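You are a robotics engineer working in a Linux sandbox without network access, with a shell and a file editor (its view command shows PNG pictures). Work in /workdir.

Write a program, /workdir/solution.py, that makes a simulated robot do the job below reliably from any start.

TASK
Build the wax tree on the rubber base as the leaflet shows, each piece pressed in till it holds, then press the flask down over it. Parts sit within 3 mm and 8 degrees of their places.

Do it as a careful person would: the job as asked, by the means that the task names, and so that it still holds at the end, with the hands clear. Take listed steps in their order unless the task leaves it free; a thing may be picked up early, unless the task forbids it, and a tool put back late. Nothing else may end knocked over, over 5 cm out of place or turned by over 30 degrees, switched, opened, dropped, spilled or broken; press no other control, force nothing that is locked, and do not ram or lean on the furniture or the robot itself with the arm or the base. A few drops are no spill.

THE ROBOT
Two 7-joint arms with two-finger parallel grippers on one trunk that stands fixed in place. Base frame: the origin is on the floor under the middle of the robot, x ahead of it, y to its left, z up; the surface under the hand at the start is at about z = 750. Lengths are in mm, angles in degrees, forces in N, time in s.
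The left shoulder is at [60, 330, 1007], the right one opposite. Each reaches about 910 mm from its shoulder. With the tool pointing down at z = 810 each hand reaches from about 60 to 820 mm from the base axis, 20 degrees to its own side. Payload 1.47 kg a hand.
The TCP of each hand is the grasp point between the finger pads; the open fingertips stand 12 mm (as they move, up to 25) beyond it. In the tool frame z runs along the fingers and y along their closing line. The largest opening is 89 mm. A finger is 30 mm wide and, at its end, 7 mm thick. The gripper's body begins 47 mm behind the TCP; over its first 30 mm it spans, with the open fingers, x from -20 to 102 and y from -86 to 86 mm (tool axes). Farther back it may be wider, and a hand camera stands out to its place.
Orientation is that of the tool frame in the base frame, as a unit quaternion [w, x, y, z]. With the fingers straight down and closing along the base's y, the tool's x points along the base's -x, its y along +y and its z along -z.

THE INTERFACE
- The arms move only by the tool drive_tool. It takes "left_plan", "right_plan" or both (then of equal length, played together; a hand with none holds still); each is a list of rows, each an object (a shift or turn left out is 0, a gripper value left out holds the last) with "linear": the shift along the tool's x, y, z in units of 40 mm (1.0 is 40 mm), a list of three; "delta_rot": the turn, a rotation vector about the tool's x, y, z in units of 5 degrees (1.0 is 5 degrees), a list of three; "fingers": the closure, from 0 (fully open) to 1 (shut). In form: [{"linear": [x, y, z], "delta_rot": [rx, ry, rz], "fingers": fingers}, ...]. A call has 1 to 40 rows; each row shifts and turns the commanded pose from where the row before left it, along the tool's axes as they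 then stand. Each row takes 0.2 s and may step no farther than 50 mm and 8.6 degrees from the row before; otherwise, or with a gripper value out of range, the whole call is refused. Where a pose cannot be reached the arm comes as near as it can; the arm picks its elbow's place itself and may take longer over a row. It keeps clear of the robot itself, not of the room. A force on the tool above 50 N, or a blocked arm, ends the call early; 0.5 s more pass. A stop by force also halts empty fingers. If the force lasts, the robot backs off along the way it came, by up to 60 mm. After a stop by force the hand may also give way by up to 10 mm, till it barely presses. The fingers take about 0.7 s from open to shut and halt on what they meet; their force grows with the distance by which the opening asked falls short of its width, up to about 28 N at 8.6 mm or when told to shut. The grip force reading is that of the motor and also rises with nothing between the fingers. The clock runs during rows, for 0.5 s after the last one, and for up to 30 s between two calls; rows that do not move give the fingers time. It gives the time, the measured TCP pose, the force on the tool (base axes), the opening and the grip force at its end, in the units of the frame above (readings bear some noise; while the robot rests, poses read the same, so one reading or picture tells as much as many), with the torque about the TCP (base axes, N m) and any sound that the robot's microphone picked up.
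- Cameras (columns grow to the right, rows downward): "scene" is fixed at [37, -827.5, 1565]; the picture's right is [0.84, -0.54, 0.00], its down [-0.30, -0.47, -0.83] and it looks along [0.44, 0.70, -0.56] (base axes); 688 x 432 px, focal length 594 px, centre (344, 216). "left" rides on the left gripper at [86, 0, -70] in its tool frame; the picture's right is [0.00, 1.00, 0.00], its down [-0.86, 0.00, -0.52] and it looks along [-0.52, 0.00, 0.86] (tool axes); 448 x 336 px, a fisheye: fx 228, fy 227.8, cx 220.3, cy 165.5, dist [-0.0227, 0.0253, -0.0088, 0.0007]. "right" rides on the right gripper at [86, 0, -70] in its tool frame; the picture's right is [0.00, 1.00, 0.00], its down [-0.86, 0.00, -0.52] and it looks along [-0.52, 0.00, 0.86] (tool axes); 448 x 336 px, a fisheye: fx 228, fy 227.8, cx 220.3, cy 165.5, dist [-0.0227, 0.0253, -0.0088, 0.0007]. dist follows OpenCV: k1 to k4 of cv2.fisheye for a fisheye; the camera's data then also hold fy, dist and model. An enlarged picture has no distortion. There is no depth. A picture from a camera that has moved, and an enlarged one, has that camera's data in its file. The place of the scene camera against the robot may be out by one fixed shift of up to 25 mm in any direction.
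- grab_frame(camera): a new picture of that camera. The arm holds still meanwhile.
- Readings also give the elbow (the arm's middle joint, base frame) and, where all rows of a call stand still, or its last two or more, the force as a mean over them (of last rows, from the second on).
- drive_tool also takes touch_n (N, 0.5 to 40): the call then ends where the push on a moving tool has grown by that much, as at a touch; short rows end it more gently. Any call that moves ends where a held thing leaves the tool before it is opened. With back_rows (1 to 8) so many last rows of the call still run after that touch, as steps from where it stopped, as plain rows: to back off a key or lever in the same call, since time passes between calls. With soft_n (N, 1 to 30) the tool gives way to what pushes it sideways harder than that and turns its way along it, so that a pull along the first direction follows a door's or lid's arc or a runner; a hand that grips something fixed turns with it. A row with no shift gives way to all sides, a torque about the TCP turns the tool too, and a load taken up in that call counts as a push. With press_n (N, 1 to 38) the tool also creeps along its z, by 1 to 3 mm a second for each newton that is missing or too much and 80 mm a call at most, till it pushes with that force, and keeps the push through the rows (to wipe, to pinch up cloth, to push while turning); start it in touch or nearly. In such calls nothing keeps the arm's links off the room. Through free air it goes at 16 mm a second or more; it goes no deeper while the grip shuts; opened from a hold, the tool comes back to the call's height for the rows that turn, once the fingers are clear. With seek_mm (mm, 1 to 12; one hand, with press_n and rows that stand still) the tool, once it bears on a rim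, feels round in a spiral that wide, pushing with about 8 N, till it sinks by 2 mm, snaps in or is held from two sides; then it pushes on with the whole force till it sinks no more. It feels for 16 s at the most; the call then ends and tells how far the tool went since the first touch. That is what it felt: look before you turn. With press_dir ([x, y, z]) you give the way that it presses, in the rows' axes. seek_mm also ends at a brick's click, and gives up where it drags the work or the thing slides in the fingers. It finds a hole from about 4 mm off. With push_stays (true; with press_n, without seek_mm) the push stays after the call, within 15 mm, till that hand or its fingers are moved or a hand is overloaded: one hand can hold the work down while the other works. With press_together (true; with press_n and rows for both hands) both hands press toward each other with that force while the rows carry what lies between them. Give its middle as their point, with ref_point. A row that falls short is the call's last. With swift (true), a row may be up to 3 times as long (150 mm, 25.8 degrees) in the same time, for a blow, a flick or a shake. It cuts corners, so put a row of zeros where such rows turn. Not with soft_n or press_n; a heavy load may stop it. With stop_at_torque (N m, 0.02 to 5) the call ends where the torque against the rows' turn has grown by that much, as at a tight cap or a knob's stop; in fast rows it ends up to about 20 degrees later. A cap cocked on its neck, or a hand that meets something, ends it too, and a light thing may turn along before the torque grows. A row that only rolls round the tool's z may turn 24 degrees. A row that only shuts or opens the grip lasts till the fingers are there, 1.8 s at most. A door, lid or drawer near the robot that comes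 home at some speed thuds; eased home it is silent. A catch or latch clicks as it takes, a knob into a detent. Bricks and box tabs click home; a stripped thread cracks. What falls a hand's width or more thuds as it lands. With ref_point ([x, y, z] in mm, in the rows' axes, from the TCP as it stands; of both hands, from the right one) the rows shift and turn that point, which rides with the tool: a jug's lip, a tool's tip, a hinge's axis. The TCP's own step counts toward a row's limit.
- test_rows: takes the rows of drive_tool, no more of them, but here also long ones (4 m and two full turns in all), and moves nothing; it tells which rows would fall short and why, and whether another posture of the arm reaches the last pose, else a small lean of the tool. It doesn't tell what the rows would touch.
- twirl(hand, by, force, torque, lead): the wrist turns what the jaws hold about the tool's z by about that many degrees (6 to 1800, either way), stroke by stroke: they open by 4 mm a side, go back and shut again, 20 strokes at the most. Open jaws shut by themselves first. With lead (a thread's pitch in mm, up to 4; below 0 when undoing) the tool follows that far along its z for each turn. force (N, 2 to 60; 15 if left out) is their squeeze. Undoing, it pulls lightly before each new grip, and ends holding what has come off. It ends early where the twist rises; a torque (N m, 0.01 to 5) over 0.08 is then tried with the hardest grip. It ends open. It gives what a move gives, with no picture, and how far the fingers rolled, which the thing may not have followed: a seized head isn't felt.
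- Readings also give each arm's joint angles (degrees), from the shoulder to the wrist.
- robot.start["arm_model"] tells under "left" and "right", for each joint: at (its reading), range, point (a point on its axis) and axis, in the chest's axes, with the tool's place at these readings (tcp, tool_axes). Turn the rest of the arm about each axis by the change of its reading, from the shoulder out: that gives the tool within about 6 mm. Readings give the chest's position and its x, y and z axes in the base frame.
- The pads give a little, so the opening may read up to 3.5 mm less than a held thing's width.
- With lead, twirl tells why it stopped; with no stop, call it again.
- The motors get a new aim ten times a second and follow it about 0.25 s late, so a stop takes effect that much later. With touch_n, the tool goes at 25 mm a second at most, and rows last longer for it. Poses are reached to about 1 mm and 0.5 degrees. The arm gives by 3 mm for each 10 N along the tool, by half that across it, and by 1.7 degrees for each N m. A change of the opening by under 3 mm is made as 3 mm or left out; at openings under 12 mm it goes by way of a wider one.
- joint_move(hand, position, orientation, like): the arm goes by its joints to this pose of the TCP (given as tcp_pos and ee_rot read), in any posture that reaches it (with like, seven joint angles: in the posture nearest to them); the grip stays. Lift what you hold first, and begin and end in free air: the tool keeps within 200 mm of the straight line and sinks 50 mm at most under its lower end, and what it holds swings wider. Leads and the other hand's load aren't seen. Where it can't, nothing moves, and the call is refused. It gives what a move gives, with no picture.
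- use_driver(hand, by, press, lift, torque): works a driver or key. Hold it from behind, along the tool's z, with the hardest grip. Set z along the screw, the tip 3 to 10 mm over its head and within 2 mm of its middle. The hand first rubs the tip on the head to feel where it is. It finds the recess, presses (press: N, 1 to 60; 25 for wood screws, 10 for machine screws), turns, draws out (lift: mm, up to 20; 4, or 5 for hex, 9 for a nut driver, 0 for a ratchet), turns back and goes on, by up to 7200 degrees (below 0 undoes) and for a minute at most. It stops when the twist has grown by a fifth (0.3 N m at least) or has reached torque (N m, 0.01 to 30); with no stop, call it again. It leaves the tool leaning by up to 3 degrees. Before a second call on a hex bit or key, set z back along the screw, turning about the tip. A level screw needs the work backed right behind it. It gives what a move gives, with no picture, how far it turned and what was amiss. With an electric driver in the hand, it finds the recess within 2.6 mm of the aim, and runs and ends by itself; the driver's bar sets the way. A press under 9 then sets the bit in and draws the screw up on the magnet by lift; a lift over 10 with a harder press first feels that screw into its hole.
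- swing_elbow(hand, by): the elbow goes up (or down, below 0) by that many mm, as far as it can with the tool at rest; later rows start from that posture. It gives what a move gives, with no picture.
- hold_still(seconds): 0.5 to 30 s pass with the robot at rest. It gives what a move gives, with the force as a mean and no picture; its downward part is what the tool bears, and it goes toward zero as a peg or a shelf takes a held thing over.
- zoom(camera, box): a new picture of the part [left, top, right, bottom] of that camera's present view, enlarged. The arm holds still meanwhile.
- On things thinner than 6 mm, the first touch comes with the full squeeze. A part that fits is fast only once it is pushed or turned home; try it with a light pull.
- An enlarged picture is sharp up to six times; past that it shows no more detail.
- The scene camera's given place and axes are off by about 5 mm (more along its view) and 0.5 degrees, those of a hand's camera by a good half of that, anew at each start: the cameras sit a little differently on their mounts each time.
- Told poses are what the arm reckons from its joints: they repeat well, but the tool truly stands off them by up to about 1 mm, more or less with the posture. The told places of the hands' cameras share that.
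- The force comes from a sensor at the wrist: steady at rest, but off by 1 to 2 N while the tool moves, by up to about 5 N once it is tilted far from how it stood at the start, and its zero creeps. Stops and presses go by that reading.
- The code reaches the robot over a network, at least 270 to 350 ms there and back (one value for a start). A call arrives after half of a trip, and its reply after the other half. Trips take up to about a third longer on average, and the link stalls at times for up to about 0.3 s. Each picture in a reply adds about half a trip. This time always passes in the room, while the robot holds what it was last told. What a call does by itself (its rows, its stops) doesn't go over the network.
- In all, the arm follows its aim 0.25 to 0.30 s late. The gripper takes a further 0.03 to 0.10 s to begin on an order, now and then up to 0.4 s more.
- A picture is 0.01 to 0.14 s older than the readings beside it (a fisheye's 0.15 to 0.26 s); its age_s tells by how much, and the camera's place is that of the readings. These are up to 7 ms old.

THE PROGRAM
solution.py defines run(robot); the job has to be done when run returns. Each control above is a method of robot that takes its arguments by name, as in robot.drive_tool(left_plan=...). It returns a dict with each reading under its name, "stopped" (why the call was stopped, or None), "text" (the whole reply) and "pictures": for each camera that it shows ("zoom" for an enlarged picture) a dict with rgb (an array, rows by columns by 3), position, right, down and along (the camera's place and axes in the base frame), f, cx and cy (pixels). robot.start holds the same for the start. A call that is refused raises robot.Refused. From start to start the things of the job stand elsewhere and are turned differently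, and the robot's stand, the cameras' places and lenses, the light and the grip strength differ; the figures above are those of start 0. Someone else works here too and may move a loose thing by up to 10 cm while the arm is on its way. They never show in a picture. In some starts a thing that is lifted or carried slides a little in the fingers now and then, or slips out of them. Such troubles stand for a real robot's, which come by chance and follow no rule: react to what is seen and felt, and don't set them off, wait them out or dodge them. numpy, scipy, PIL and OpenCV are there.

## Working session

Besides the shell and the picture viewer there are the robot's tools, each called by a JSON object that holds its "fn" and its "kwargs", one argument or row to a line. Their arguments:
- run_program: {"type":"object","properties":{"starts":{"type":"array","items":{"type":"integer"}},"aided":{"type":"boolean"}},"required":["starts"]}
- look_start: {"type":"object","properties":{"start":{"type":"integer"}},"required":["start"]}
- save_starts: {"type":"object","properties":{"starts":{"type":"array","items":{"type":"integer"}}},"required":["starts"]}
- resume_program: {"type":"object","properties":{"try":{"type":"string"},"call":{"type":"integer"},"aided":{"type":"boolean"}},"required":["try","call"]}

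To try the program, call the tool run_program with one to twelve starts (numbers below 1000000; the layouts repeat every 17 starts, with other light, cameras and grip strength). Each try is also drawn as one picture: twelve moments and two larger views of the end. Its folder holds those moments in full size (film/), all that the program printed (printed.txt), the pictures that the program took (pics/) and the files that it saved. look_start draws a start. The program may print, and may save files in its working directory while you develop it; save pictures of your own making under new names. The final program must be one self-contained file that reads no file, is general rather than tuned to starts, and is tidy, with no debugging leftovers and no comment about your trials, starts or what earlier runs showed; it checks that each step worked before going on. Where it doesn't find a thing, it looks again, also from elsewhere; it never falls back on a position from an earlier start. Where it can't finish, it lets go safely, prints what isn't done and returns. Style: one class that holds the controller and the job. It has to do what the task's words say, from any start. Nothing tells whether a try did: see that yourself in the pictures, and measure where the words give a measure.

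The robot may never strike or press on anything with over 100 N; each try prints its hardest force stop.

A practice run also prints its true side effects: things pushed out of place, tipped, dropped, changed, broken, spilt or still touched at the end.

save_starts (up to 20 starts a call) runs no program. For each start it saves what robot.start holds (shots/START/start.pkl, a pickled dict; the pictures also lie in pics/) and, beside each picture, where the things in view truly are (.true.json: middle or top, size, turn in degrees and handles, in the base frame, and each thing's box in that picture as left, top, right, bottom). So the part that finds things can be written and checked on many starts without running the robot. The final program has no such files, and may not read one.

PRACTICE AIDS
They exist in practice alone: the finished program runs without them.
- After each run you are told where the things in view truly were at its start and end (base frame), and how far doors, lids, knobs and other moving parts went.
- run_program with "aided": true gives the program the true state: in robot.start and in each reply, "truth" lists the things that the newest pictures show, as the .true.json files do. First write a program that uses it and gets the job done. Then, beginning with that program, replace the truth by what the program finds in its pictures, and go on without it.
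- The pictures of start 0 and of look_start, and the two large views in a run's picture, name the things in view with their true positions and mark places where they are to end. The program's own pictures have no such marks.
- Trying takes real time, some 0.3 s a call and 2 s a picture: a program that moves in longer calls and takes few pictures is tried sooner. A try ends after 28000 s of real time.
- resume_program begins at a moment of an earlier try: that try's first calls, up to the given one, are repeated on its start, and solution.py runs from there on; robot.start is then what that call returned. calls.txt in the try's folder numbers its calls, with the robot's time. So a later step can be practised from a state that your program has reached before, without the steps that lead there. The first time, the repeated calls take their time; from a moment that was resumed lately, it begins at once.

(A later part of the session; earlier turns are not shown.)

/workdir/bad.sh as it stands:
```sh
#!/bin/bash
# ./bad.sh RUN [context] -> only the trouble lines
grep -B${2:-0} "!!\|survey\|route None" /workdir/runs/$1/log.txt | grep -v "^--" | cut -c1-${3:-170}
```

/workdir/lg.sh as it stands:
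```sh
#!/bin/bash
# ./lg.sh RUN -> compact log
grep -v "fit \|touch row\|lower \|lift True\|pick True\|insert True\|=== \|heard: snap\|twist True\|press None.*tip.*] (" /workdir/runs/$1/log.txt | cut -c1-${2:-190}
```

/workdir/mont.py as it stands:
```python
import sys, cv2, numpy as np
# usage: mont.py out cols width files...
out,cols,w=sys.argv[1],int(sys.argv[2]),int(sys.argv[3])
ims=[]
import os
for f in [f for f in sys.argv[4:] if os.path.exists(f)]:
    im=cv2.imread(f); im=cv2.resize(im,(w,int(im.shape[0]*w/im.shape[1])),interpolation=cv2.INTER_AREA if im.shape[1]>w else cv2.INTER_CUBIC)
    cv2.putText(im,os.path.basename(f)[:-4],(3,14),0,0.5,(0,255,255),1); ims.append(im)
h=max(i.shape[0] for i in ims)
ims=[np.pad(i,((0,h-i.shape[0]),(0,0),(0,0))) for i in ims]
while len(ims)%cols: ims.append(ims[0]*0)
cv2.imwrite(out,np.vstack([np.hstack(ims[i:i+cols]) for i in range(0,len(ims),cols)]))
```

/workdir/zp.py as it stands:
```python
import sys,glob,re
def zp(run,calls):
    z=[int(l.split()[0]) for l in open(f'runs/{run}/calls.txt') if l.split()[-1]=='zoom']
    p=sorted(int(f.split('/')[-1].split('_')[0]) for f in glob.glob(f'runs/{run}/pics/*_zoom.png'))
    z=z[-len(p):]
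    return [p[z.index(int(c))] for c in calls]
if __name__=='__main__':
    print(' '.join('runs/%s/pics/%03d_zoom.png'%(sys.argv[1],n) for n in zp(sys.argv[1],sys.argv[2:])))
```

{"fn": "run_program", "kwargs": {
  "starts": [75,76,77,78,79,80,81,82,83,84,85,86]
}}

```text
start 75: the program ran to its end; ended at 1947 s after 976 calls; force stops 0; side effects: none; picture: runs/060_start75/film.png
truly, at the start (base frame, mm): rubber sprue base middle [598.0, 198.0, 762.0], turned -80.0 degrees; wax stem middle [384.0, 485.0, 756.0], turned -33.0 degrees; red wax tier middle [632.0, 434.0, 792.0], turned 84.0 degrees; wax band middle [400.0, 66.0, 772.0], turned -93.0 degrees; wax band middle [438.0, 16.0, 772.0], turned -93.0 degrees; wax band middle [480.0, 62.0, 772.0], turned -93.0 degrees; wax band middle [518.0, 12.0, 772.0], turned -93.0 degrees; wax band middle [560.0, 58.0, 772.0], turned -93.0 degrees; yellow wax tier middle [413.0, 203.0, 773.0], turned -119.0 degrees; wax signet middle [633.0, -41.0, 753.0], turned 70.0 degrees; wax signet middle [510.0, -72.0, 753.0], turned 6.0 degrees; wax signet middle [552.0, -68.0, 753.0], turned -131.0 degrees; wax signet middle [332.0, 14.0, 753.0], turned 174.0 degrees; wax signet middle [518.0, 301.0, 753.0], turned -110.0 degrees; wax dome middle [588.0, -132.0, 754.0], turned 99.0 degrees; perforated flask middle [393.0, -102.0, 794.0], turned -69.0 degrees
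truly, at the end (base frame, mm): rubber sprue base middle [604.0, 199.0, 762.0], turned -81.0 degrees; wax stem middle [604.0, 199.0, 778.0], turned -89.0 degrees; red wax tier middle [602.0, 201.0, 816.0], turned 53.0 degrees; wax band middle [582.0, 215.0, 811.0], turned -89.0 degrees; wax band middle [582.0, 184.0, 811.0], turned 88.0 degrees; wax band middle [631.0, 199.0, 811.0], turned -91.0 degrees; wax band middle [612.0, 173.0, 811.0], turned 88.0 degrees; wax band middle [613.0, 225.0, 811.0], turned 91.0 degrees; yellow wax tier middle [607.0, 199.0, 857.0], turned -91.0 degrees; wax signet middle [582.0, 215.0, 859.0], turned 90.0 degrees; wax signet middle [631.0, 199.0, 859.0], turned -90.0 degrees; wax signet middle [613.0, 225.0, 859.0], turned 91.0 degrees; wax signet middle [612.0, 173.0, 859.0], turned 89.0 degrees; wax signet middle [582.0, 184.0, 859.0], turned 89.0 degrees; wax dome middle [604.0, 199.0, 890.0], turned -91.0 degrees; perforated flask middle [604.0, 199.0, 833.0], turned 178.0 degrees
The tree is built and the flask is pressed down over it.

start 76: the program ran to its end; ended at 2898 s after 1360 calls; force stops 0; side effects: none; picture: runs/060_start76/film.png
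truly, at the start (base frame, mm): rubber sprue base middle [671.0, 95.0, 762.0], turned 27.0 degrees; wax stem middle [434.0, 183.0, 756.0], turned 104.0 degrees; red wax tier middle [515.0, 348.0, 785.0], turned -79.0 degrees; wax band middle [485.0, -26.0, 772.0], turned -90.0 degrees; wax band middle [525.0, -74.0, 772.0], turned -90.0 degrees; wax band middle [565.0, -26.0, 772.0], turned -90.0 degrees; wax band middle [605.0, -74.0, 772.0], turned -90.0 degrees; wax band middle [645.0, -26.0, 772.0], turned -90.0 degrees; yellow wax tier middle [620.0, 289.0, 787.0], turned 9.0 degrees; wax signet middle [782.0, -214.0, 753.0], turned -142.0 degrees; wax signet middle [464.0, 60.0, 753.0], turned -43.0 degrees; wax signet middle [769.0, -105.0, 753.0], turned -101.0 degrees; wax signet middle [567.0, 161.0, 753.0], turned 167.0 degrees; wax signet middle [647.0, -302.0, 753.0], turned 13.0 degrees; wax dome middle [479.0, 121.0, 754.0], turned 154.0 degrees; perforated flask middle [534.0, -254.0, 794.0], turned -97.0 degrees
truly, at the end (base frame, mm): rubber sprue base middle [676.0, 93.0, 762.0], turned 27.0 degrees; wax stem middle [676.0, 93.0, 778.0], turned -144.0 degrees; red wax tier middle [679.0, 92.0, 816.0], turned -96.0 degrees; wax band middle [703.0, 90.0, 811.0], turned 83.0 degrees; wax band middle [687.0, 117.0, 811.0], turned 88.0 degrees; wax band middle [656.0, 111.0, 811.0], turned -93.0 degrees; wax band middle [653.0, 79.0, 811.0], turned 82.0 degrees; wax band middle [682.0, 66.0, 811.0], turned 84.0 degrees; yellow wax tier middle [677.0, 95.0, 857.0], turned -24.0 degrees; wax signet middle [682.0, 66.0, 859.0], turned 85.0 degrees; wax signet middle [653.0, 79.0, 859.0], turned 84.0 degrees; wax signet middle [687.0, 117.0, 859.0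], turned 86.0 degrees; wax signet middle [703.0, 90.0, 859.0], turned 84.0 degrees; wax signet middle [656.0, 111.0, 859.0], turned 85.0 degrees; wax dome middle [676.0, 93.0, 890.0], turned 84.0 degrees; perforated flask middle [676.0, 93.0, 833.0], turned -49.0 degrees
The tree is built and the flask is pressed down over it.

start 77: the program ran to its end; ended at 1907 s after 959 calls; force stops 0; side effects: none; picture: runs/060_start77/film.png
truly, at the start (base frame, mm): rubber sprue base middle [594.0, 126.0, 762.0], turned -174.0 degrees; wax stem middle [562.0, 439.0, 756.0], turned 41.0 degrees; red wax tier middle [484.0, 392.0, 778.0], turned -76.0 degrees; wax band middle [435.0, 24.0, 772.0], turned -90.0 degrees; wax band middle [475.0, -24.0, 772.0], turned -90.0 degrees; wax band middle [515.0, 24.0, 772.0], turned -90.0 degrees; wax band middle [555.0, -24.0, 772.0], turned -90.0 degrees; wax band middle [595.0, 24.0, 772.0], turned -90.0 degrees; yellow wax tier middle [369.0, 254.0, 773.0], turned 136.0 degrees; wax signet middle [431.0, 113.0, 753.0], turned 8.0 degrees; wax signet middle [498.0, 209.0, 753.0], turned -9.0 degrees; wax signet middle [708.0, 164.0, 753.0], turned 55.0 degrees; wax signet middle [411.0, 177.0, 753.0], turned 18.0 degrees; wax signet middle [712.0, -22.0, 753.0], turned 155.0 degrees; wax dome middle [500.0, -223.0, 754.0], turned 80.0 degrees; perforated flask middle [489.0, -117.0, 794.0], turned -112.0 degrees
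truly, at the end (base frame, mm): rubber sprue base middle [598.0, 124.0, 762.0], turned -174.0 degrees; wax stem middle [598.0, 124.0, 778.0], turned 74.0 degrees; red wax tier middle [601.0, 125.0, 816.0], turned -89.0 degrees; wax band middle [606.0, 150.0, 811.0], turned -85.0 degrees; wax band middle [576.0, 140.0, 811.0], turned -88.0 degrees; wax band middle [625.0, 125.0, 811.0], turned 92.0 degrees; wax band middle [577.0, 108.0, 811.0], turned 87.0 degrees; wax band middle [607.0, 99.0, 811.0], turned 89.0 degrees; yellow wax tier middle [596.0, 123.0, 857.0], turned 127.0 degrees; wax signet middle [625.0, 125.0, 859.0], turned 92.0 degrees; wax signet middle [606.0, 150.0, 859.0], turned 94.0 degrees; wax signet middle [576.0, 140.0, 859.0], turned 92.0 degrees; wax signet middle [607.0, 99.0, 859.0], turned 89.0 degrees; wax signet middle [577.0, 108.0, 859.0], turned 90.0 degrees; wax dome middle [598.0, 124.0, 890.0], turned 91.0 degrees; perforated flask middle [598.0, 124.0, 833.0], turned -174.0 degrees
The tree is built and the flask is pressed down over it.

start 78: the program ran to its end; ended at 2107 s after 1044 calls; force stops 0; side effects: none; picture: runs/060_start78/film.png
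truly, at the start (base frame, mm): rubber sprue base middle [717.0, 85.0, 762.0], turned -90.0 degrees; wax stem middle [679.0, 208.0, 756.0], turned 143.0 degrees; red wax tier middle [537.0, 385.0, 784.0], turned -81.0 degrees; wax band middle [584.0, -31.0, 772.0], turned -83.0 degrees; wax band middle [630.0, -74.0, 772.0], turned -83.0 degrees; wax band middle [664.0, -22.0, 772.0], turned -83.0 degrees; wax band middle [709.0, -65.0, 772.0], turned -83.0 degrees; wax band middle [743.0, -12.0, 772.0], turned -83.0 degrees; yellow wax tier middle [746.0, 351.0, 782.0], turned -121.0 degrees; wax signet middle [767.0, 198.0, 753.0], turned 47.0 degrees; wax signet middle [742.0, -129.0, 753.0], turned 97.0 degrees; wax signet middle [805.0, -293.0, 753.0], turned 98.0 degrees; wax signet middle [596.0, 188.0, 753.0], turned -139.0 degrees; wax signet middle [510.0, -161.0, 753.0], turned 73.0 degrees; wax dome middle [831.0, 75.0, 754.0], turned 177.0 degrees; perforated flask middle [637.0, -248.0, 794.0], turned -125.0 degrees
truly, at the end (base frame, mm): rubber sprue base middle [719.0, 84.0, 762.0], turned -94.0 degrees; wax stem middle [719.0, 84.0, 778.0], turned -173.0 degrees; red wax tier middle [717.0, 81.0, 816.0], turned 150.0 degrees; wax band middle [743.0, 95.0, 811.0], turned 114.0 degrees; wax band middle [737.0, 64.0, 811.0], turned -66.0 degrees; wax band middle [716.0, 111.0, 811.0], turned -63.0 degrees; wax band middle [692.0, 89.0, 811.0], turned -69.0 degrees; wax band middle [705.0, 60.0, 811.0], turned -68.0 degrees; yellow wax tier middle [720.0, 82.0, 857.0], turned -138.0 degrees; wax signet middle [716.0, 111.0, 859.0], turned -64.0 degrees; wax signet middle [737.0, 63.0, 859.0], turned 114.0 degrees; wax signet middle [705.0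, 60.0, 859.0], turned 112.0 degrees; wax signet middle [692.0, 89.0, 859.0], turned 115.0 degrees; wax signet middle [743.0, 95.0, 859.0], turned -65.0 degrees; wax dome middle [719.0, 84.0, 890.0], turned -66.0 degrees; perforated flask middle [719.0, 84.0, 833.0], turned 9.0 degrees
The tree is built and the flask is pressed down over it.

start 79: the program ran to its end; ended at 2644 s after 1204 calls; force stops 0; side effects: none; picture: runs/060_start79/film.png
truly, at the start (base frame, mm): rubber sprue base middle [564.0, 230.0, 762.0], turned -82.0 degrees; wax stem middle [313.0, 459.0, 756.0], turned 10.0 degrees; red wax tier middle [324.0, 191.0, 778.0], turned -166.0 degrees; wax band middle [385.0, 74.0, 772.0], turned -90.0 degrees; wax band middle [425.0, 26.0, 772.0], turned -90.0 degrees; wax band middle [465.0, 74.0, 772.0], turned -90.0 degrees; wax band middle [505.0, 26.0, 772.0], turned -90.0 degrees; wax band middle [545.0, 74.0, 772.0], turned -90.0 degrees; yellow wax tier middle [406.0, 145.0, 773.0], turned -7.0 degrees; wax signet middle [308.0, 58.0, 753.0], turned -153.0 degrees; wax signet middle [529.0, -36.0, 753.0], turned 12.0 degrees; wax signet middle [367.0, -97.0, 753.0], turned 2.0 degrees; wax signet middle [451.0, 231.0, 753.0], turned -169.0 degrees; wax signet middle [446.0, -101.0, 753.0], turned 161.0 degrees; wax dome middle [603.0, 118.0, 754.0], turned 156.0 degrees; perforated flask middle [626.0, -149.0, 794.0], turned -81.0 degrees
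truly, at the end (base frame, mm): rubber sprue base middle [569.0, 231.0, 762.0], turned -82.0 degrees; wax stem middle [569.0, 231.0, 778.0], turned -63.0 degrees; red wax tier middle [569.0, 228.0, 816.0], turned -162.0 degrees; wax band middle [547.0, 215.0, 811.0], turned -91.0 degrees; wax band middle [547.0, 246.0, 811.0], turned 91.0 degrees; wax band middle [596.0, 231.0, 811.0], turned 90.0 degrees; wax band middle [577.0, 205.0, 811.0], turned -93.0 degrees; wax band middle [577.0, 256.0, 811.0], turned -88.0 degrees; yellow wax tier middle [566.0, 232.0, 857.0], turned 55.0 degrees; wax signet middle [577.0, 256.0, 859.0], turned -87.0 degrees; wax signet middle [378.0, -129.0, 753.0], turned -169.0 degrees; wax signet middle [367.0, -97.0, 753.0], turned 2.0 degrees; wax signet middle [596.0, 231.0, 859.0], turned -89.0 degrees; wax signet middle [577.0, 205.0, 859.0], turned 89.0 degrees; wax dome middle [603.0, 118.0, 754.0], turned 156.0 degrees; perforated flask middle [626.0, -149.0, 794.0], turned -81.0 degrees
Not done; still to be put in: signet, signet, dome, flask

start 80: the program ran to its end; ended at 1662 s after 850 calls; force stops 0; side effects: none; picture: runs/060_start80/film.png
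truly, at the start (base frame, mm): rubber sprue base middle [623.0, 89.0, 762.0], turned -28.0 degrees; wax stem middle [492.0, 370.0, 756.0], turned -167.0 degrees; red wax tier middle [582.0, 210.0, 786.0], turned -160.0 degrees; wax band middle [435.0, -26.0, 772.0], turned -90.0 degrees; wax band middle [475.0, -74.0, 772.0], turned -90.0 degrees; wax band middle [515.0, -26.0, 772.0], turned -90.0 degrees; wax band middle [555.0, -74.0, 772.0], turned -90.0 degrees; wax band middle [595.0, -26.0, 772.0], turned -90.0 degrees; yellow wax tier middle [383.0, 338.0, 773.0], turned -109.0 degrees; wax signet middle [465.0, 106.0, 753.0], turned 44.0 degrees; wax signet middle [381.0, 172.0, 753.0], turned 12.0 degrees; wax signet middle [492.0, 51.0, 753.0], turned 96.0 degrees; wax signet middle [471.0, -147.0, 753.0], turned -94.0 degrees; wax signet middle [390.0, 60.0, 753.0], turned -93.0 degrees; wax dome middle [395.0, 120.0, 754.0], turned 176.0 degrees; perforated flask middle [659.0, -226.0, 794.0], turned -128.0 degrees
truly, at the end (base frame, mm): rubber sprue base middle [628.0, 86.0, 762.0], turned -29.0 degrees; wax stem middle [628.0, 86.0, 778.0], turned -146.0 degrees; red wax tier middle [630.0, 86.0, 816.0], turned -89.0 degrees; wax band middle [636.0, 112.0, 811.0], turned -85.0 degrees; wax band middle [606.0, 102.0, 811.0], turned 92.0 degrees; wax band middle [655.0, 87.0, 811.0], turned -87.0 degrees; wax band middle [606.0, 70.0, 811.0], turned 87.0 degrees; wax band middle [636.0, 61.0, 811.0], turned 88.0 degrees; yellow wax tier middle [630.0, 86.0, 857.0], turned -89.0 degrees; wax signet middle [655.0, 87.0, 859.0], turned -89.0 degrees; wax signet middle [606.0, 102.0, 859.0], turned 91.0 degrees; wax signet middle [636.0, 112.0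, 859.0], turned -88.0 degrees; wax signet middle [606.0, 70.0, 859.0], turned 89.0 degrees; wax signet middle [636.0, 61.0, 859.0], turned 89.0 degrees; wax dome middle [628.0, 86.0, 890.0], turned 91.0 degrees; perforated flask middle [628.0, 86.0, 833.0], turned -73.0 degrees
The tree is built and the flask is pressed down over it.

start 81: the program ran to its end; ended at 1929 s after 935 calls; force stops 0; side effects: none; picture: runs/060_start81/film.png
truly, at the start (base frame, mm): rubber sprue base middle [655.0, 221.0, 762.0], turned 94.0 degrees; wax stem middle [684.0, 131.0, 756.0], turned 131.0 degrees; red wax tier middle [624.0, 387.0, 792.0], turned -10.0 degrees; wax band middle [535.0, 74.0, 772.0], turned -90.0 degrees; wax band middle [575.0, 26.0, 772.0], turned -90.0 degrees; wax band middle [615.0, 74.0, 772.0], turned -90.0 degrees; wax band middle [655.0, 26.0, 772.0], turned -90.0 degrees; wax band middle [695.0, 74.0, 772.0], turned -90.0 degrees; yellow wax tier middle [739.0, 353.0, 780.0], turned 55.0 degrees; wax signet middle [556.0, 175.0, 753.0], turned 124.0 degrees; wax signet middle [702.0, -142.0, 753.0], turned 1.0 degrees; wax signet middle [702.0, -47.0, 753.0], turned 170.0 degrees; wax signet middle [748.0, 201.0, 753.0], turned 84.0 degrees; wax signet middle [469.0, 117.0, 753.0], turned 120.0 degrees; wax dome middle [501.0, 233.0, 754.0], turned 6.0 degrees; perforated flask middle [545.0, -95.0, 794.0], turned 33.0 degrees
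truly, at the end (base frame, mm): rubber sprue base middle [659.0, 223.0, 762.0], turned 92.0 degrees; wax stem middle [659.0, 223.0, 778.0], turned 51.0 degrees; red wax tier middle [660.0, 226.0, 816.0], turned -25.0 degrees; wax band middle [686.0, 220.0, 811.0], turned 84.0 degrees; wax band middle [670.0, 248.0, 811.0], turned 85.0 degrees; wax band middle [664.0, 197.0, 811.0], turned -99.0 degrees; wax band middle [639.0, 241.0, 811.0], turned -94.0 degrees; wax band middle [635.0, 210.0, 811.0], turned 81.0 degrees; yellow wax tier middle [657.0, 225.0, 857.0], turned 48.0 degrees; wax signet middle [670.0, 248.0, 859.0], turned 85.0 degrees; wax signet middle [635.0, 210.0, 859.0], turned 85.0 degrees; wax signet middle [664.0, 197.0, 859.0], turned 84.0 degrees; wax signet middle [639.0, 241.0, 859.0], turned 86.0 degrees; wax signet middle [686.0, 220.0, 859.0], turned 82.0 degrees; wax dome middle [659.0, 223.0, 890.0], turned 83.0 degrees; perforated flask middle [659.0, 223.0, 833.0], turned 174.0 degrees
The tree is built and the flask is pressed down over it.

start 82: the program ran to its end; ended at 1814 s after 928 calls; force stops 0; side effects: none; picture: runs/060_start82/film.png
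truly, at the start (base frame, mm): rubber sprue base middle [648.0, 147.0, 762.0], turned -90.0 degrees; wax stem middle [734.0, 234.0, 756.0], turned 75.0 degrees; red wax tier middle [631.0, 419.0, 785.0], turned -75.0 degrees; wax band middle [480.0, 53.0, 772.0], turned -91.0 degrees; wax band middle [519.0, 4.0, 772.0], turned -91.0 degrees; wax band middle [560.0, 51.0, 772.0], turned -91.0 degrees; wax band middle [599.0, 3.0, 772.0], turned -91.0 degrees; wax band middle [640.0, 50.0, 772.0], turned -91.0 degrees; yellow wax tier middle [479.0, 178.0, 773.0], turned 131.0 degrees; wax signet middle [407.0, 14.0, 753.0], turned 65.0 degrees; wax signet middle [399.0, 137.0, 753.0], turned 81.0 degrees; wax signet middle [552.0, -95.0, 755.0], turned 140.0 degrees; wax signet middle [646.0, -76.0, 753.0], turned 57.0 degrees; wax dome middle [683.0, 286.0, 754.0], turned -65.0 degrees; perforated flask middle [503.0, -168.0, 794.0], turned 141.0 degrees; tier board middle [524.0, 323.0, 760.0], turned -71.0 degrees
truly, at the end (base frame, mm): 
truly, parts that move: white order box lid flap turns from 90 (shut) to 0 (open) degrees: 0 at the start, 0 to 0 on the way, 0 at the end
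The tree is built and the flask is pressed down over it.

start 83: the program ran to its end; ended at 2167 s after 1040 calls; force stops 0; side effects: none; picture: runs/060_start83/film.png
truly, at the start (base frame, mm): rubber sprue base middle [377.0, 83.0, 762.0], turned -158.0 degrees; wax stem middle [662.0, 105.0, 756.0], turned 82.0 degrees; red wax tier middle [504.0, 150.0, 778.0], turned -93.0 degrees; wax band middle [353.0, -25.0, 772.0], turned -90.0 degrees; wax band middle [393.0, -73.0, 772.0], turned -90.0 degrees; wax band middle [433.0, -25.0, 772.0], turned -90.0 degrees; wax band middle [473.0, -73.0, 772.0], turned -90.0 degrees; wax band middle [513.0, -25.0, 772.0], turned -90.0 degrees; yellow wax tier middle [310.0, 267.0, 773.0], turned -31.0 degrees; wax signet middle [376.0, -188.0, 753.0], turned 30.0 degrees; wax signet middle [514.0, 64.0, 753.0], turned -56.0 degrees; wax signet middle [461.0, -178.0, 753.0], turned 86.0 degrees; wax signet middle [640.0, -19.0, 753.0], turned -141.0 degrees; wax signet middle [603.0, 178.0, 753.0], turned 108.0 degrees; wax dome middle [642.0, 245.0, 754.0], turned 89.0 degrees; perforated flask middle [605.0, -233.0, 794.0], turned 24.0 degrees
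truly, at the end (base frame, mm): rubber sprue base middle [380.0, 81.0, 762.0], turned -157.0 degrees; wax stem middle [380.0, 81.0, 778.0], turned -75.0 degrees; red wax tier middle [382.0, 81.0, 816.0], turned -87.0 degrees; wax band middle [357.0, 95.0, 811.0], turned -86.0 degrees; wax band middle [359.0, 63.0, 811.0], turned 92.0 degrees; wax band middle [387.0, 107.0, 811.0], turned -85.0 degrees; wax band middle [390.0, 55.0, 811.0], turned 93.0 degrees; wax band middle [407.0, 82.0, 811.0], turned 92.0 degrees; yellow wax tier middle [382.0, 81.0, 857.0], turned -87.0 degrees; wax signet middle [359.0, 64.0, 859.0], turned 92.0 degrees; wax signet middle [407.0, 82.0, 859.0], turned -86.0 degrees; wax signet middle [357.0, 95.0, 859.0], turned 94.0 degrees; wax signet middle [390.0, 55.0, 859.0], turned -84.0 degrees; wax signet middle [387.0, 107.0, 859.0], turned -86.0 degrees; wax dome middle [380.0, 81.0, 890.0], turned -86.0 degrees; perforated flask middle [380.0, 81.0, 833.0], turned -177.0 degrees
The tree is built and the flask is pressed down over it.

start 84: the program ran to its end; ended at 2527 s after 1242 calls; force stops 0; side effects: none; picture: runs/060_start84/film.png
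truly, at the start (base frame, mm): rubber sprue base middle [602.0, 124.0, 762.0], turned -171.0 degrees; wax stem middle [417.0, 192.0, 756.0], turned 114.0 degrees; red wax tier middle [555.0, 377.0, 784.0], turned 114.0 degrees; wax band middle [485.0, -26.0, 772.0], turned -90.0 degrees; wax band middle [525.0, -74.0, 772.0], turned -90.0 degrees; wax band middle [565.0, -26.0, 772.0], turned -90.0 degrees; wax band middle [605.0, -74.0, 772.0], turned -90.0 degrees; wax band middle [645.0, -26.0, 772.0], turned -90.0 degrees; yellow wax tier middle [594.0, 230.0, 781.0], turned -168.0 degrees; wax signet middle [450.0, -141.0, 753.0], turned 166.0 degrees; wax signet middle [423.0, 101.0, 753.0], turned 4.0 degrees; wax signet middle [420.0, 0.0, 753.0], turned -20.0 degrees; wax signet middle [494.0, 81.0, 753.0], turned -21.0 degrees; wax signet middle [478.0, 204.0, 753.0], turned 92.0 degrees; wax dome middle [573.0, -137.0, 754.0], turned -165.0 degrees; perforated flask middle [694.0, -229.0, 794.0], turned 30.0 degrees
truly, at the end (base frame, mm): rubber sprue base middle [607.0, 121.0, 762.0], turned -173.0 degrees; wax stem middle [607.0, 121.0, 778.0], turned -90.0 degrees; red wax tier middle [605.0, 122.0, 816.0], turned 55.0 degrees; wax band middle [634.0, 121.0, 811.0], turned 91.0 degrees; wax band middle [616.0, 95.0, 811.0], turned -90.0 degrees; wax band middle [615.0, 147.0, 811.0], turned -87.0 degrees; wax band middle [585.0, 105.0, 811.0], turned 88.0 degrees; wax band middle [585.0, 137.0, 811.0], turned -88.0 degrees; yellow wax tier middle [605.0, 119.0, 857.0], turned 126.0 degrees; wax signet middle [616.0, 95.0, 859.0], turned 90.0 degrees; wax signet middle [585.0, 105.0, 859.0], turned 88.0 degrees; wax signet middle [615.0,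 147.0, 859.0], turned 91.0 degrees; wax signet middle [585.0, 137.0, 859.0], turned 90.0 degrees; wax signet middle [634.0, 121.0, 859.0], turned -90.0 degrees; wax dome middle [607.0, 121.0, 890.0], turned 91.0 degrees; perforated flask middle [607.0, 121.0, 833.0], turned 123.0 degrees
The tree is built and the flask is pressed down over it.

start 85: the program ran to its end; ended at 1826 s after 914 calls; force stops 0; side effects: none; picture: runs/060_start85/film.png
truly, at the start (base frame, mm): rubber sprue base middle [449.0, 167.0, 762.0], turned -129.0 degrees; wax stem middle [558.0, 143.0, 756.0], turned -123.0 degrees; red wax tier middle [628.0, 395.0, 792.0], turned -129.0 degrees; wax band middle [435.0, 24.0, 772.0], turned -90.0 degrees; wax band middle [475.0, -24.0, 772.0], turned -90.0 degrees; wax band middle [515.0, 24.0, 772.0], turned -90.0 degrees; wax band middle [555.0, -24.0, 772.0], turned -90.0 degrees; wax band middle [595.0, 24.0, 772.0], turned -90.0 degrees; yellow wax tier middle [668.0, 202.0, 773.0], turned -43.0 degrees; wax signet middle [691.0, 111.0, 753.0], turned -30.0 degrees; wax signet middle [378.0, 341.0, 753.0], turned 105.0 degrees; wax signet middle [695.0, 44.0, 753.0], turned 95.0 degrees; wax signet middle [397.0, -51.0, 753.0], turned -148.0 degrees; wax signet middle [577.0, 215.0, 753.0], turned 152.0 degrees; wax dome middle [511.0, -55.0, 754.0], turned -112.0 degrees; perforated flask middle [614.0, -151.0, 794.0], turned 53.0 degrees
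truly, at the end (base frame, mm): 
The tree is built and the flask is pressed down over it.

start 86: the program ran to its end; ended at 1856 s after 917 calls; force stops 0; side effects: none; picture: runs/060_start86/film.png
truly, at the start (base frame, mm): rubber sprue base middle [613.0, 169.0, 762.0], turned -175.0 degrees; wax stem middle [457.0, 143.0, 756.0], turned 16.0 degrees; red wax tier middle [544.0, 441.0, 785.0], turned -12.0 degrees; wax band middle [485.0, 24.0, 772.0], turned -90.0 degrees; wax band middle [525.0, -24.0, 772.0], turned -90.0 degrees; wax band middle [565.0, 24.0, 772.0], turned -90.0 degrees; wax band middle [605.0, -24.0, 772.0], turned -90.0 degrees; wax band middle [645.0, 24.0, 772.0], turned -90.0 degrees; yellow wax tier middle [691.0, 422.0, 773.0], turned -85.0 degrees; wax signet middle [542.0, -68.0, 753.0], turned 125.0 degrees; wax signet middle [420.0, 0.0, 753.0], turned 148.0 degrees; wax signet middle [622.0, 81.0, 753.0], turned -172.0 degrees; wax signet middle [501.0, -143.0, 753.0], turned -3.0 degrees; wax signet middle [595.0, -178.0, 753.0], turned 14.0 degrees; wax dome middle [510.0, 146.0, 754.0], turned -5.0 degrees; perforated flask middle [674.0, -183.0, 794.0], turned -179.0 degrees
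truly, at the end (base frame, mm): rubber sprue base middle [620.0, 165.0, 762.0], turned -172.0 degrees; wax stem middle [620.0, 165.0, 778.0], turned -77.0 degrees; red wax tier middle [621.0, 167.0, 816.0], turned -23.0 degrees; wax band middle [647.0, 162.0, 811.0], turned -95.0 degrees; wax band middle [626.0, 138.0, 811.0], turned -98.0 degrees; wax band middle [630.0, 189.0, 811.0], turned -92.0 degrees; wax band middle [599.0, 182.0, 811.0], turned -92.0 degrees; wax band middle [597.0, 151.0, 811.0], turned 84.0 degrees; yellow wax tier middle [622.0, 164.0, 857.0], turned -95.0 degrees; wax signet middle [626.0, 138.0, 859.0], turned 85.0 degrees; wax signet middle [647.0, 162.0, 859.0], turned -95.0 degrees; wax signet middle [630.0, 189.0, 859.0], turned 85.0 degrees; wax signet middle [599.0, 182.0, 859.0], turned 86.0 degrees; wax signet middle [597.0, 151.0, 859.0], turned 82.0 degrees; wax dome middle [620.0, 165.0, 890.0], turned 85.0 degrees; perforated flask middle [620.0, 165.0, 833.0], turned 175.0 degrees
The tree is built and the flask is pressed down over it.
```

```bash
cd /workdir; ./lg.sh 060_start79 190 | tail -75
```

```text
[898 1825]  drag True l [ 357.8 -125.6  821. ] o13.5 F[ 0.3 -0.4 -0.3] (12s)
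[898 1825] move True l [ 357.8 -125.6  821. ] o13.5 F[ 0.3 -0.4 -0.3] (12s)
[905 1836] locate  signet [ 378.2 -121.9  758.3] tilt 68 s0.20 m0.66 (8s)
[905 1836] route  signet drag left [-28.8 -27.8   0. ] (1s)
[915 1868]  drag True l [ 360.3 -131.9  821.1] o13.5 F[ 0.2 -0.4 -0.3] (10s)
[915 1868] move True l [ 360.3 -131.9  821.1] o13.5 F[ 0.2 -0.4 -0.3] (10s)
[921 1879] locate  signet [ 375.5 -121.5  766.8] tilt 149 s0.16 m0.56 (6s)
[921 1879] route  signet drag left [-34.5 -20.3  -0. ] (20s)
[931 1915]  drag True l [ 356.9 -128.8  820.6] o13.5 F[ 0.3 -0.6 -0.4] (14s)
[931 1915] move True l [ 356.9 -128.8  820.6] o13.5 F[ 0.3 -0.6 -0.4] (14s)
[938 1927] locate  signet [ 375.6 -120.1  758.2] tilt 68 s0.18 m0.57 (10s)
[938 1927] route  signet drag left [-26.9 -29.6   0. ] (1s)
[948 1956]  drag True l [ 359.2 -131.5  821.6] o13.5 F[ 0.3 -0.8 -0.2] (14s)
[948 1956] move True l [ 359.2 -131.5  821.6] o13.5 F[ 0.3 -0.8 -0.2] (14s)
[954 1967] locate  signet [ 375.6 -121.3  766.9] tilt 150 s0.17 m0.60 (8s)
[954 1967] route  signet drag left [-34.5 -20.2  -0. ] (22s)
[964 2004]  drag True l [ 358.  -128.9  821. ] o13.5 F[ 0.3 -0.6 -0.1] (17s)
[964 2004] move True l [ 358.  -128.9  821. ] o13.5 F[ 0.3 -0.6 -0.1] (17s)
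[971 2015] locate  signet [ 378.4 -122.1  758.3] tilt 68 s0.20 m0.64 (9s)
[971 2015] route  signet drag left [-29.7 -26.8   0. ] (1s)
[981 2044]  drag True l [ 360.3 -132.3  820.9] o13.5 F[ 0.1 -0.5 -0.3] (14s)
[981 2044] move True l [ 360.3 -132.3  820.9] o13.5 F[ 0.1 -0.5 -0.3] (14s)
[988 2056] locate  signet [ 376.4 -121.2  765.8] tilt 143 s0.20 m0.76 (9s)
[988 2056] route  signet drag left [-36.4 -16.6  -0. ] (19s)
[998 2094]  drag True l [ 357.3 -126.5  821.6] o13.5 F[ 0.1 -0.7 -0.2] (17s)
[998 2094] move True l [ 357.3 -126.5  821.6] o13.5 F[ 0.1 -0.7 -0.2] (17s)
[1005 2105] locate  signet [ 376.9 -120.4  766.1] tilt 145 s0.18 m0.63 (8s)
[1005 2105] route  signet drag left [-34.9 -19.5  -0. ] (11s)
[1015 2142]  drag True l [ 358.1 -127.5  821.4] o13.5 F[-0.1 -0.8 -0.3] (15s)
[1015 2142] move True l [ 358.1 -127.5  821.4] o13.5 F[-0.1 -0.8 -0.3] (15s)
[1022 2153] locate  signet [ 378.7 -122.   758.3] tilt 68 s0.21 m0.65 (8s)
[1022 2153] route  signet drag left [-29.9 -26.6   0. ] (0s)
[1032 2183]  drag True l [ 361.8 -131.6  821.6] o13.5 F[-0.1 -0.5 -0.3] (14s)
[1032 2183] move True l [ 361.8 -131.6  821.6] o13.5 F[-0.1 -0.5 -0.3] (14s)
[1038 2194] locate  signet [ 375.5 -121.2  767.1] tilt 151 s0.15 m0.53 (7s)
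[1038 2194] route  signet drag left [-33.8 -21.4  -0. ] (9s)
[1048 2231]  drag True l [ 357.7 -128.9  821.4] o13.5 F[ 0.1 -0.7 -0.3] (11s)
[1048 2231] move True l [ 357.7 -128.9  821.4] o13.5 F[ 0.1 -0.7 -0.3] (11s)
[1055 2242] locate  signet [ 378.8 -121.9  758.3] tilt 68 s0.21 m0.66 (6s)
[1055 2242] route  signet drag left [-30.  -26.5   0. ] (0s)
[1065 2271]  drag True l [ 361.5 -131.1  821.1] o13.5 F[ 0.1 -0.9 -0.3] (8s)
[1065 2271] move True l [ 361.5 -131.1  821.1] o13.5 F[ 0.1 -0.9 -0.3] (8s)
[1071 2283] locate  signet [ 375.7 -121.2  767.1] tilt 151 s0.16 m0.58 (5s)
[1071 2283] route  signet drag left [-34.  -21.1  -0. ] (8s)
[1081 2320]  drag True l [ 358.  -129.6  821.2] o13.5 F[-0.1 -0.5 -0.3] (10s)
[1081 2320] move True l [ 358.  -129.6  821.2] o13.5 F[-0.1 -0.5 -0.3] (10s)
[1088 2331] locate  signet [ 378.8 -121.8  758.3] tilt 68 s0.21 m0.73 (5s)
[1088 2331] route  signet drag left [-30.1 -26.3   0. ] (0s)
[1098 2361]  drag True l [ 361.6 -130.9  821.1] o13.5 F[ 0.1 -0.7 -0.3] (9s)
[1098 2361] move True l [ 361.6 -130.9  821.1] o13.5 F[ 0.1 -0.7 -0.3] (9s)
[1104 2372] locate  signet [ 375.7 -121.5  766.7] tilt 148 s0.16 m0.58 (5s)
[1104 2372] route  signet drag left [-34.2 -20.8  -0. ] (9s)
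[1114 2408]  drag True l [ 357.8 -129.4  820.8] o13.5 F[ 0.  -0.7  0. ] (11s)
[1114 2408] move True l [ 357.8 -129.4  820.8] o13.5 F[ 0.  -0.7  0. ] (11s)
[1121 2420] locate  signet [ 378.6 -121.9  758.3] tilt 68 s0.21 m0.65 (6s)
[1121 2420] route  signet drag left [-30.  -26.5   0. ] (0s)
[1131 2449]  drag True l [ 361.4 -130.7  821.2] o13.5 F[-0.1 -0.6 -0.3] (9s)
[1131 2449] move True l [ 361.4 -130.7  821.2] o13.5 F[-0.1 -0.6 -0.3] (9s)
[1137 2461] locate  signet [ 376.  -121.6  766.6] tilt 148 s0.16 m0.56 (5s)
[1137 2461] route  signet drag left [-34.2 -20.7  -0. ] (9s)
[1147 2498]  drag True l [ 357.2 -129.9  821.7] o13.5 F[ 0.  -0.6  0. ] (11s)
[1147 2498] move True l [ 357.2 -129.9  821.7] o13.5 F[ 0.  -0.6  0. ] (11s)
[1154 2509] locate  signet [ 378.1 -122.1  758.3] tilt 68 s0.21 m0.64 (7s)
[1154 2509] route  signet drag left [-29.3 -27.2   0. ] (0s)
[1164 2539]  drag True l [ 361.  -131.2  821.4] o13.5 F[ 0.2 -0.4  0. ] (10s)
[1164 2539] move True l [ 361.  -131.2  821.4] o13.5 F[ 0.2 -0.4  0. ] (10s)
[1170 2550] locate  signet [ 375.6 -121.3  766.9] tilt 150 s0.16 m0.58 (7s)
[1170 2550] route  signet drag left [-34. -21.  -0.] (12s)
[1180 2587]  drag True l [ 357.3 -129.3  820.7] o13.5 F[ 0.  -0.4 -0.1] (14s)
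[1180 2587] move True l [ 357.3 -129.3  820.7] o13.5 F[ 0.  -0.4 -0.1] (14s)
[1187 2598] locate  signet [ 378.8 -122.2  758.3] tilt 68 s0.22 m0.68 (8s)
[1187 2598] route  signet drag left [-30.  -26.4  -0. ] (0s)
[1197 2628]  drag True l [ 360.5 -131.9  821.7] o13.5 F[-0.1 -0.4  0. ] (13s)
[1197 2628] move True l [ 360.5 -131.9  821.7] o13.5 F[-0.1 -0.4  0. ] (13s)
[1204 2643] END
```

```bash
cd /workdir && ./lg.sh 060_start79 190 | awk -F'[][ ]' '$2>=700 && $2<=900' | tail -40; python3 mont.py v/m.jpg 4 480 $(python3 zp.py 060_start79 905 921 938 1187); grep -n zoom runs/060_start79/calls.txt | awk '$1+0>760 && $1+0<900' | cut -d: -f2 | awk '{printf "%s ", $1}'
```

```text
[702 1363] move True r [581.4 181.3 904.1] o24.9 F[-1.1  0.5 -0.1] (74s)
[702 1363]  still_seated True  (0s)
[702 1363] locate  signet [568.7 230.3 891.6] tilt 0 s0.00 m1.00 (0s)
[702 1363] route  signet home 10 grasps left z[-0. -0. -1.] take[ 10  12   0 109   0  58  11] put[  7  14   0 112   0  53 100] (2s)
[725 1412]   watch None watching eye [-248.7 -143.   120.4] (8s)
[737 1427]   sits True l [575.5 260.1 892. ] o9.3 F[-0.1  0.1  2.8] tip[ 8.7 25.7 91.2] (0s)
[741 1436] move True l [575.4 262.5 908.6] o13.5 F[ 0.3 -0.7 -0.3] (60s)
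[750 1454] locate  signet [ 446.2 -101.9  753.9] tilt 83 s0.87 m0.99 (9s)
[750 1454] route  signet seat 11 grasps left z[ 0.5  0.8 -0.1] take[ 47  34   0 102   0  43 118] put[ 84  50 -49 112 -51  63 137] (11s)
[771 1506]   watch None parked eye [-250.5 -767.4  243.9] (0s)
[779 1519]   sits True l [564.7 188.3 869.4] o20.1 F[-0.4 -0.7 -0.2] tip[  7.9 -25.3  92.6] (0s)
[782 1523] move True l [548.3 163.4 872.5] o24.0 F[-0.4 -0.2 -0.1] (55s)
[782 1523]  still_seated True  (0s)
[782 1523] locate  signet [576.6 205.6 860. ] tilt 0 s0.00 m0.99 (0s)
[782 1523] route  signet home 11 grasps left z[-0.  0. -1.] take[ 13  16   0 108   0  54 -17] put[ 13  16   0 109   0  54 -77] (1s)
[798 1555] move True l [576.1 197.8 906.3] o13.5 F[ 0.4 -0.5 -0.4] (24s)
[805 1566] locate  signet [ 377.9 -121.9  758.3] tilt 68 s0.20 m0.65 (11s)
[805 1566] route  signet drag left [-29.4 -27.1  -0. ] (1s)
[815 1596]  drag True l [ 360.  -132.1  821.6] o13.5 F[ 0.3 -0.5 -0.1] (12s)
[815 1596] move True l [ 360.  -132.1  821.6] o13.5 F[ 0.3 -0.5 -0.1] (12s)
[821 1607] locate  signet [ 375.  -121.5  767.1] tilt 151 s0.16 m0.54 (8s)
[821 1607] route  signet drag left [-34.2 -20.8  -0. ] (23s)
[831 1643]  drag True l [ 357.2 -129.9  821.5] o13.5 F[ 0.4 -0.5 -0.3] (15s)
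[831 1643] move True l [ 357.2 -129.9  821.5] o13.5 F[ 0.4 -0.5 -0.3] (15s)
[838 1655] locate  signet [ 378.4 -122.1  758.3] tilt 68 s0.22 m0.68 (11s)
[838 1655] route  signet drag left [-29.9 -26.5   0. ] (1s)
[848 1685]  drag True l [ 359.6 -131.5  821.4] o13.5 F[ 0.1 -0.6 -0.3] (10s)
[848 1685] move True l [ 359.6 -131.5  821.4] o13.5 F[ 0.1 -0.6 -0.3] (10s)
[854 1697] locate  signet [ 375.5 -121.4  766.7] tilt 149 s0.17 m0.59 (5s)
[854 1697] route  signet drag left [-35.  -19.4  -0. ] (23s)
[864 1733]  drag True l [ 356.6 -128.8  821.8] o13.5 F[ 0.3 -0.4 -0.4] (11s)
[864 1733] move True l [ 356.6 -128.8  821.8] o13.5 F[ 0.3 -0.4 -0.4] (11s)
[871 1745] locate  signet [ 378.3 -121.6  758.3] tilt 68 s0.21 m0.64 (9s)
[871 1745] route  signet drag left [-29.8 -26.7   0. ] (1s)
[881 1775]  drag True l [ 360.9 -130.2  821.1] o13.5 F[ 0.2 -0.3 -0.4] (9s)
[881 1775] move True l [ 360.9 -130.2  821.1] o13.5 F[ 0.2 -0.3 -0.4] (9s)
[888 1786] locate  signet [ 376.1 -121.3  766.1] tilt 144 s0.21 m0.70 (9s)
[888 1786] route  signet drag left [-36.2 -17.    0. ] (29s)
[898 1825]  drag True l [ 357.8 -125.6  821. ] o13.5 F[ 0.3 -0.4 -0.3] (12s)
[898 1825] move True l [ 357.8 -125.6  821. ] o13.5 F[ 0.3 -0.4 -0.3] (12s)
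765 769 772 774 776 779 782 789 791 798 804 805 821 837 838 854 870 871 887 888 
```

View /workdir/v/m.jpg

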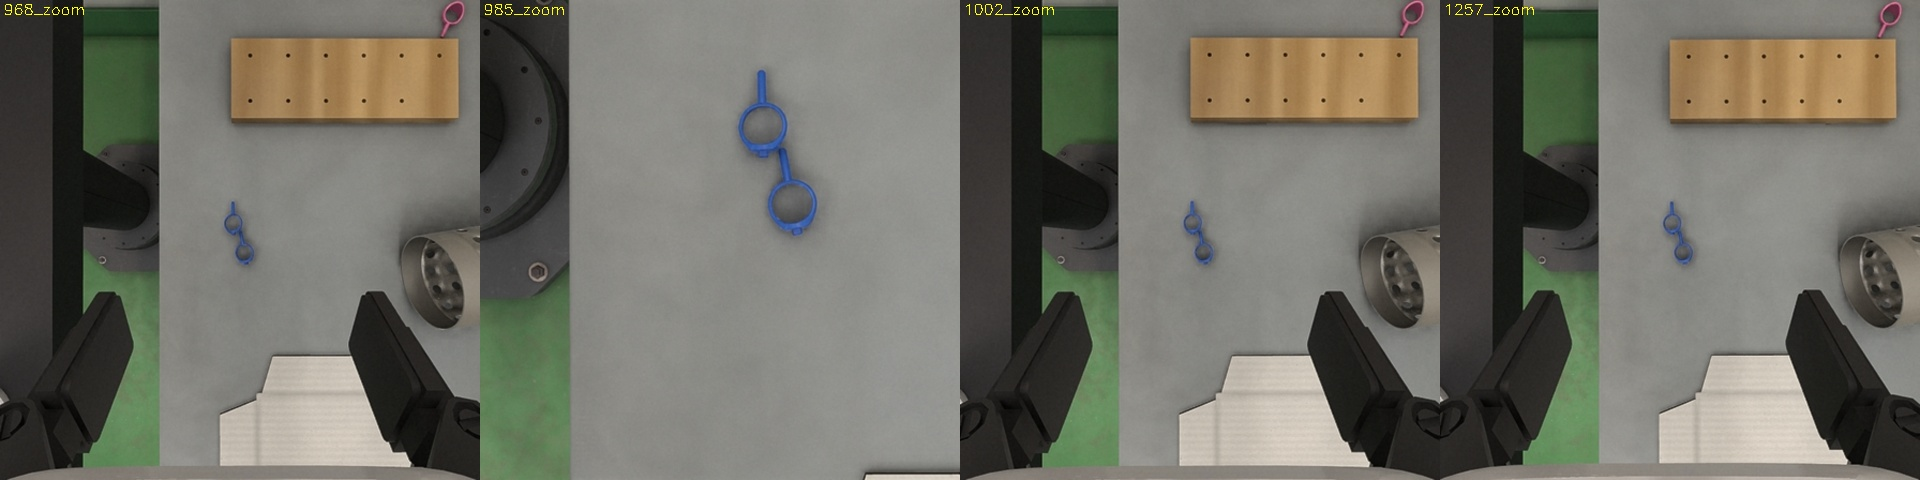

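```bash
cd /workdir && ./lg.sh 060_start79 190 | awk -F'[][ ]' '$2>=500 && $2<=702' | tail -40; ./bad.sh 060_start79 0 150 | head -20
```

```text
[503 986]   watch None watching eye [-248.5 -144.3  120. ] (5s)
[515 1000]   sits !! False l [598.6 228.2 901.7] o9.3 F[-0.1 -0.4  1. ] tip[29.7  1.1 97.5] (0s)
[515 1000]  insert !! False l [598.6 228.2 901.7] o9.3 F[-0.1 -0.4  1. ] (33s)
[525 1024]   watch None watching eye [-249.4 -142.4  119.1] (7s)
[537 1038]   sits !! False l [598.3 228.6 901.6] o9.3 F[ 0.  -0.5  0.9] tip[29.6  1.7 97.6] (0s)
[537 1038]  insert !! False l [598.3 228.6 901.6] o9.3 F[ 0.  -0.5  0.9] (36s)
[547 1062]   watch None watching eye [-249.7 -143.1  120.2] (6s)
[562 1080]   sits !! False l [598.7 228.3 901.5] o9.3 F[-0.2 -0.2  1. ] tip[30.1  1.1 97.6] (0s)
[562 1080]  insert !! False l [598.7 228.3 901.5] o9.3 F[-0.2 -0.2  1. ] (44s)
[572 1102]   watch None watching eye [-248.8 -143.9  121. ] (5s)
[587 1120]   sits !! False l [599.  228.2 901.6] o9.3 F[ 0.1 -0.5  0.6] tip[29.9  1.2 97.6] (0s)
[587 1120]  insert !! False l [599.  228.2 901.6] o9.3 F[ 0.1 -0.5  0.6] (45s)
[588 1124] move !! False l [598.4 228.6 926.2] o9.3 F[ 0.1 -0.5 -0.5] (191s)
[599 1150]  set_down True l [ 418.8 -207.   833.8] o13.5 F[ 0.4 -0.7 -0.4] (19s)
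[599 1150] recover None l [ 418.8 -207.   833.8] o13.5 F[ 0.4 -0.7 -0.4] (24s)
[604 1159] locate  signet [449.7 230.4 753.8] tilt 83 s0.90 m0.99 (8s)
[604 1159] route  signet seat 9 grasps left z[-0.2 -1.  -0.1] take[ 13   8   0 143   0  27 114] put[ -18   53    2   80   62  104 -138] (8s)
[626 1217]   watch None watching eye [-193.3 -110.8   94.2] (6s)
[638 1234]   sits True l [599.5 252.6 870.1] o20.1 F[-0.1 -0.7 -0.3] tip[27.6  0.3 93.3] (0s)
[641 1240] move True l [605.9 281.8 872. ] o24.0 F[ 0.1 -0.8 -0.4] (73s)
[641 1240]  still_seated True  (0s)
[641 1240] locate  signet [594.2 230.3 859.8] tilt 0 s0.00 m0.99 (0s)
[641 1240] route  signet home 9 grasps left z[ 0. -0. -1.] take[ 10  18   0 106   0  55  -3] put[ 10  18   0 106   0  55 -77] (1s)
[660 1277] move True l [597.1 232.2 909.1] o13.5 F[ 0.3 -0.6 -0.5] (21s)
[665 1285] locate  signet [306.6  57.6 753.8] tilt 83 s0.86 m1.00 (4s)
[665 1285] route  signet seat 14 grasps right z[-0.   1.  -0.1] take[ 58  17   0 130   0  32 -59] put[  58   54  -36   87  127   81 -128] (11s)
[687 1339]   watch None watching eye [111.2 193.   93.2] (5s)
[699 1358]   sits True r [574.5 209.9 901. ] o20.1 F[-1.   0.5 -0.3] tip[ -0.1   0.2 124.4] (0s)
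[702 1363] move True r [581.4 181.3 904.1] o24.9 F[-1.1  0.5 -0.1] (74s)
[702 1363]  still_seated True  (0s)
[702 1363] locate  signet [568.7 230.3 891.6] tilt 0 s0.00 m1.00 (0s)
[702 1363] route  signet home 10 grasps left z[-0. -0. -1.] take[ 10  12   0 109   0  58  11] put[  7  14   0 112   0  53 100] (2s)
[39 60] survey None missing 0 wall 634 front 611 (222s)
[515 1000]   sits !! False l [598.6 228.2 901.7] o9.3 F[-0.1 -0.4  1. ] tip[29.7  1.1 97.5] (0s)
[515 1000]  insert !! False l [598.6 228.2 901.7] o9.3 F[-0.1 -0.4  1. ] (33s)
[537 1038]   sits !! False l [598.3 228.6 901.6] o9.3 F[ 0.  -0.5  0.9] tip[29.6  1.7 97.6] (0s)
[537 1038]  insert !! False l [598.3 228.6 901.6] o9.3 F[ 0.  -0.5  0.9] (36s)
[562 1080]   sits !! False l [598.7 228.3 901.5] o9.3 F[-0.2 -0.2  1. ] tip[30.1  1.1 97.6] (0s)
[562 1080]  insert !! False l [598.7 228.3 901.5] o9.3 F[-0.2 -0.2  1. ] (44s)
[587 1120]   sits !! False l [599.  228.2 901.6] o9.3 F[ 0.1 -0.5  0.6] tip[29.9  1.2 97.6] (0s)
[587 1120]  insert !! False l [599.  228.2 901.6] o9.3 F[ 0.1 -0.5  0.6] (45s)
[588 1124] move !! False l [598.4 228.6 926.2] o9.3 F[ 0.1 -0.5 -0.5] (191s)
```

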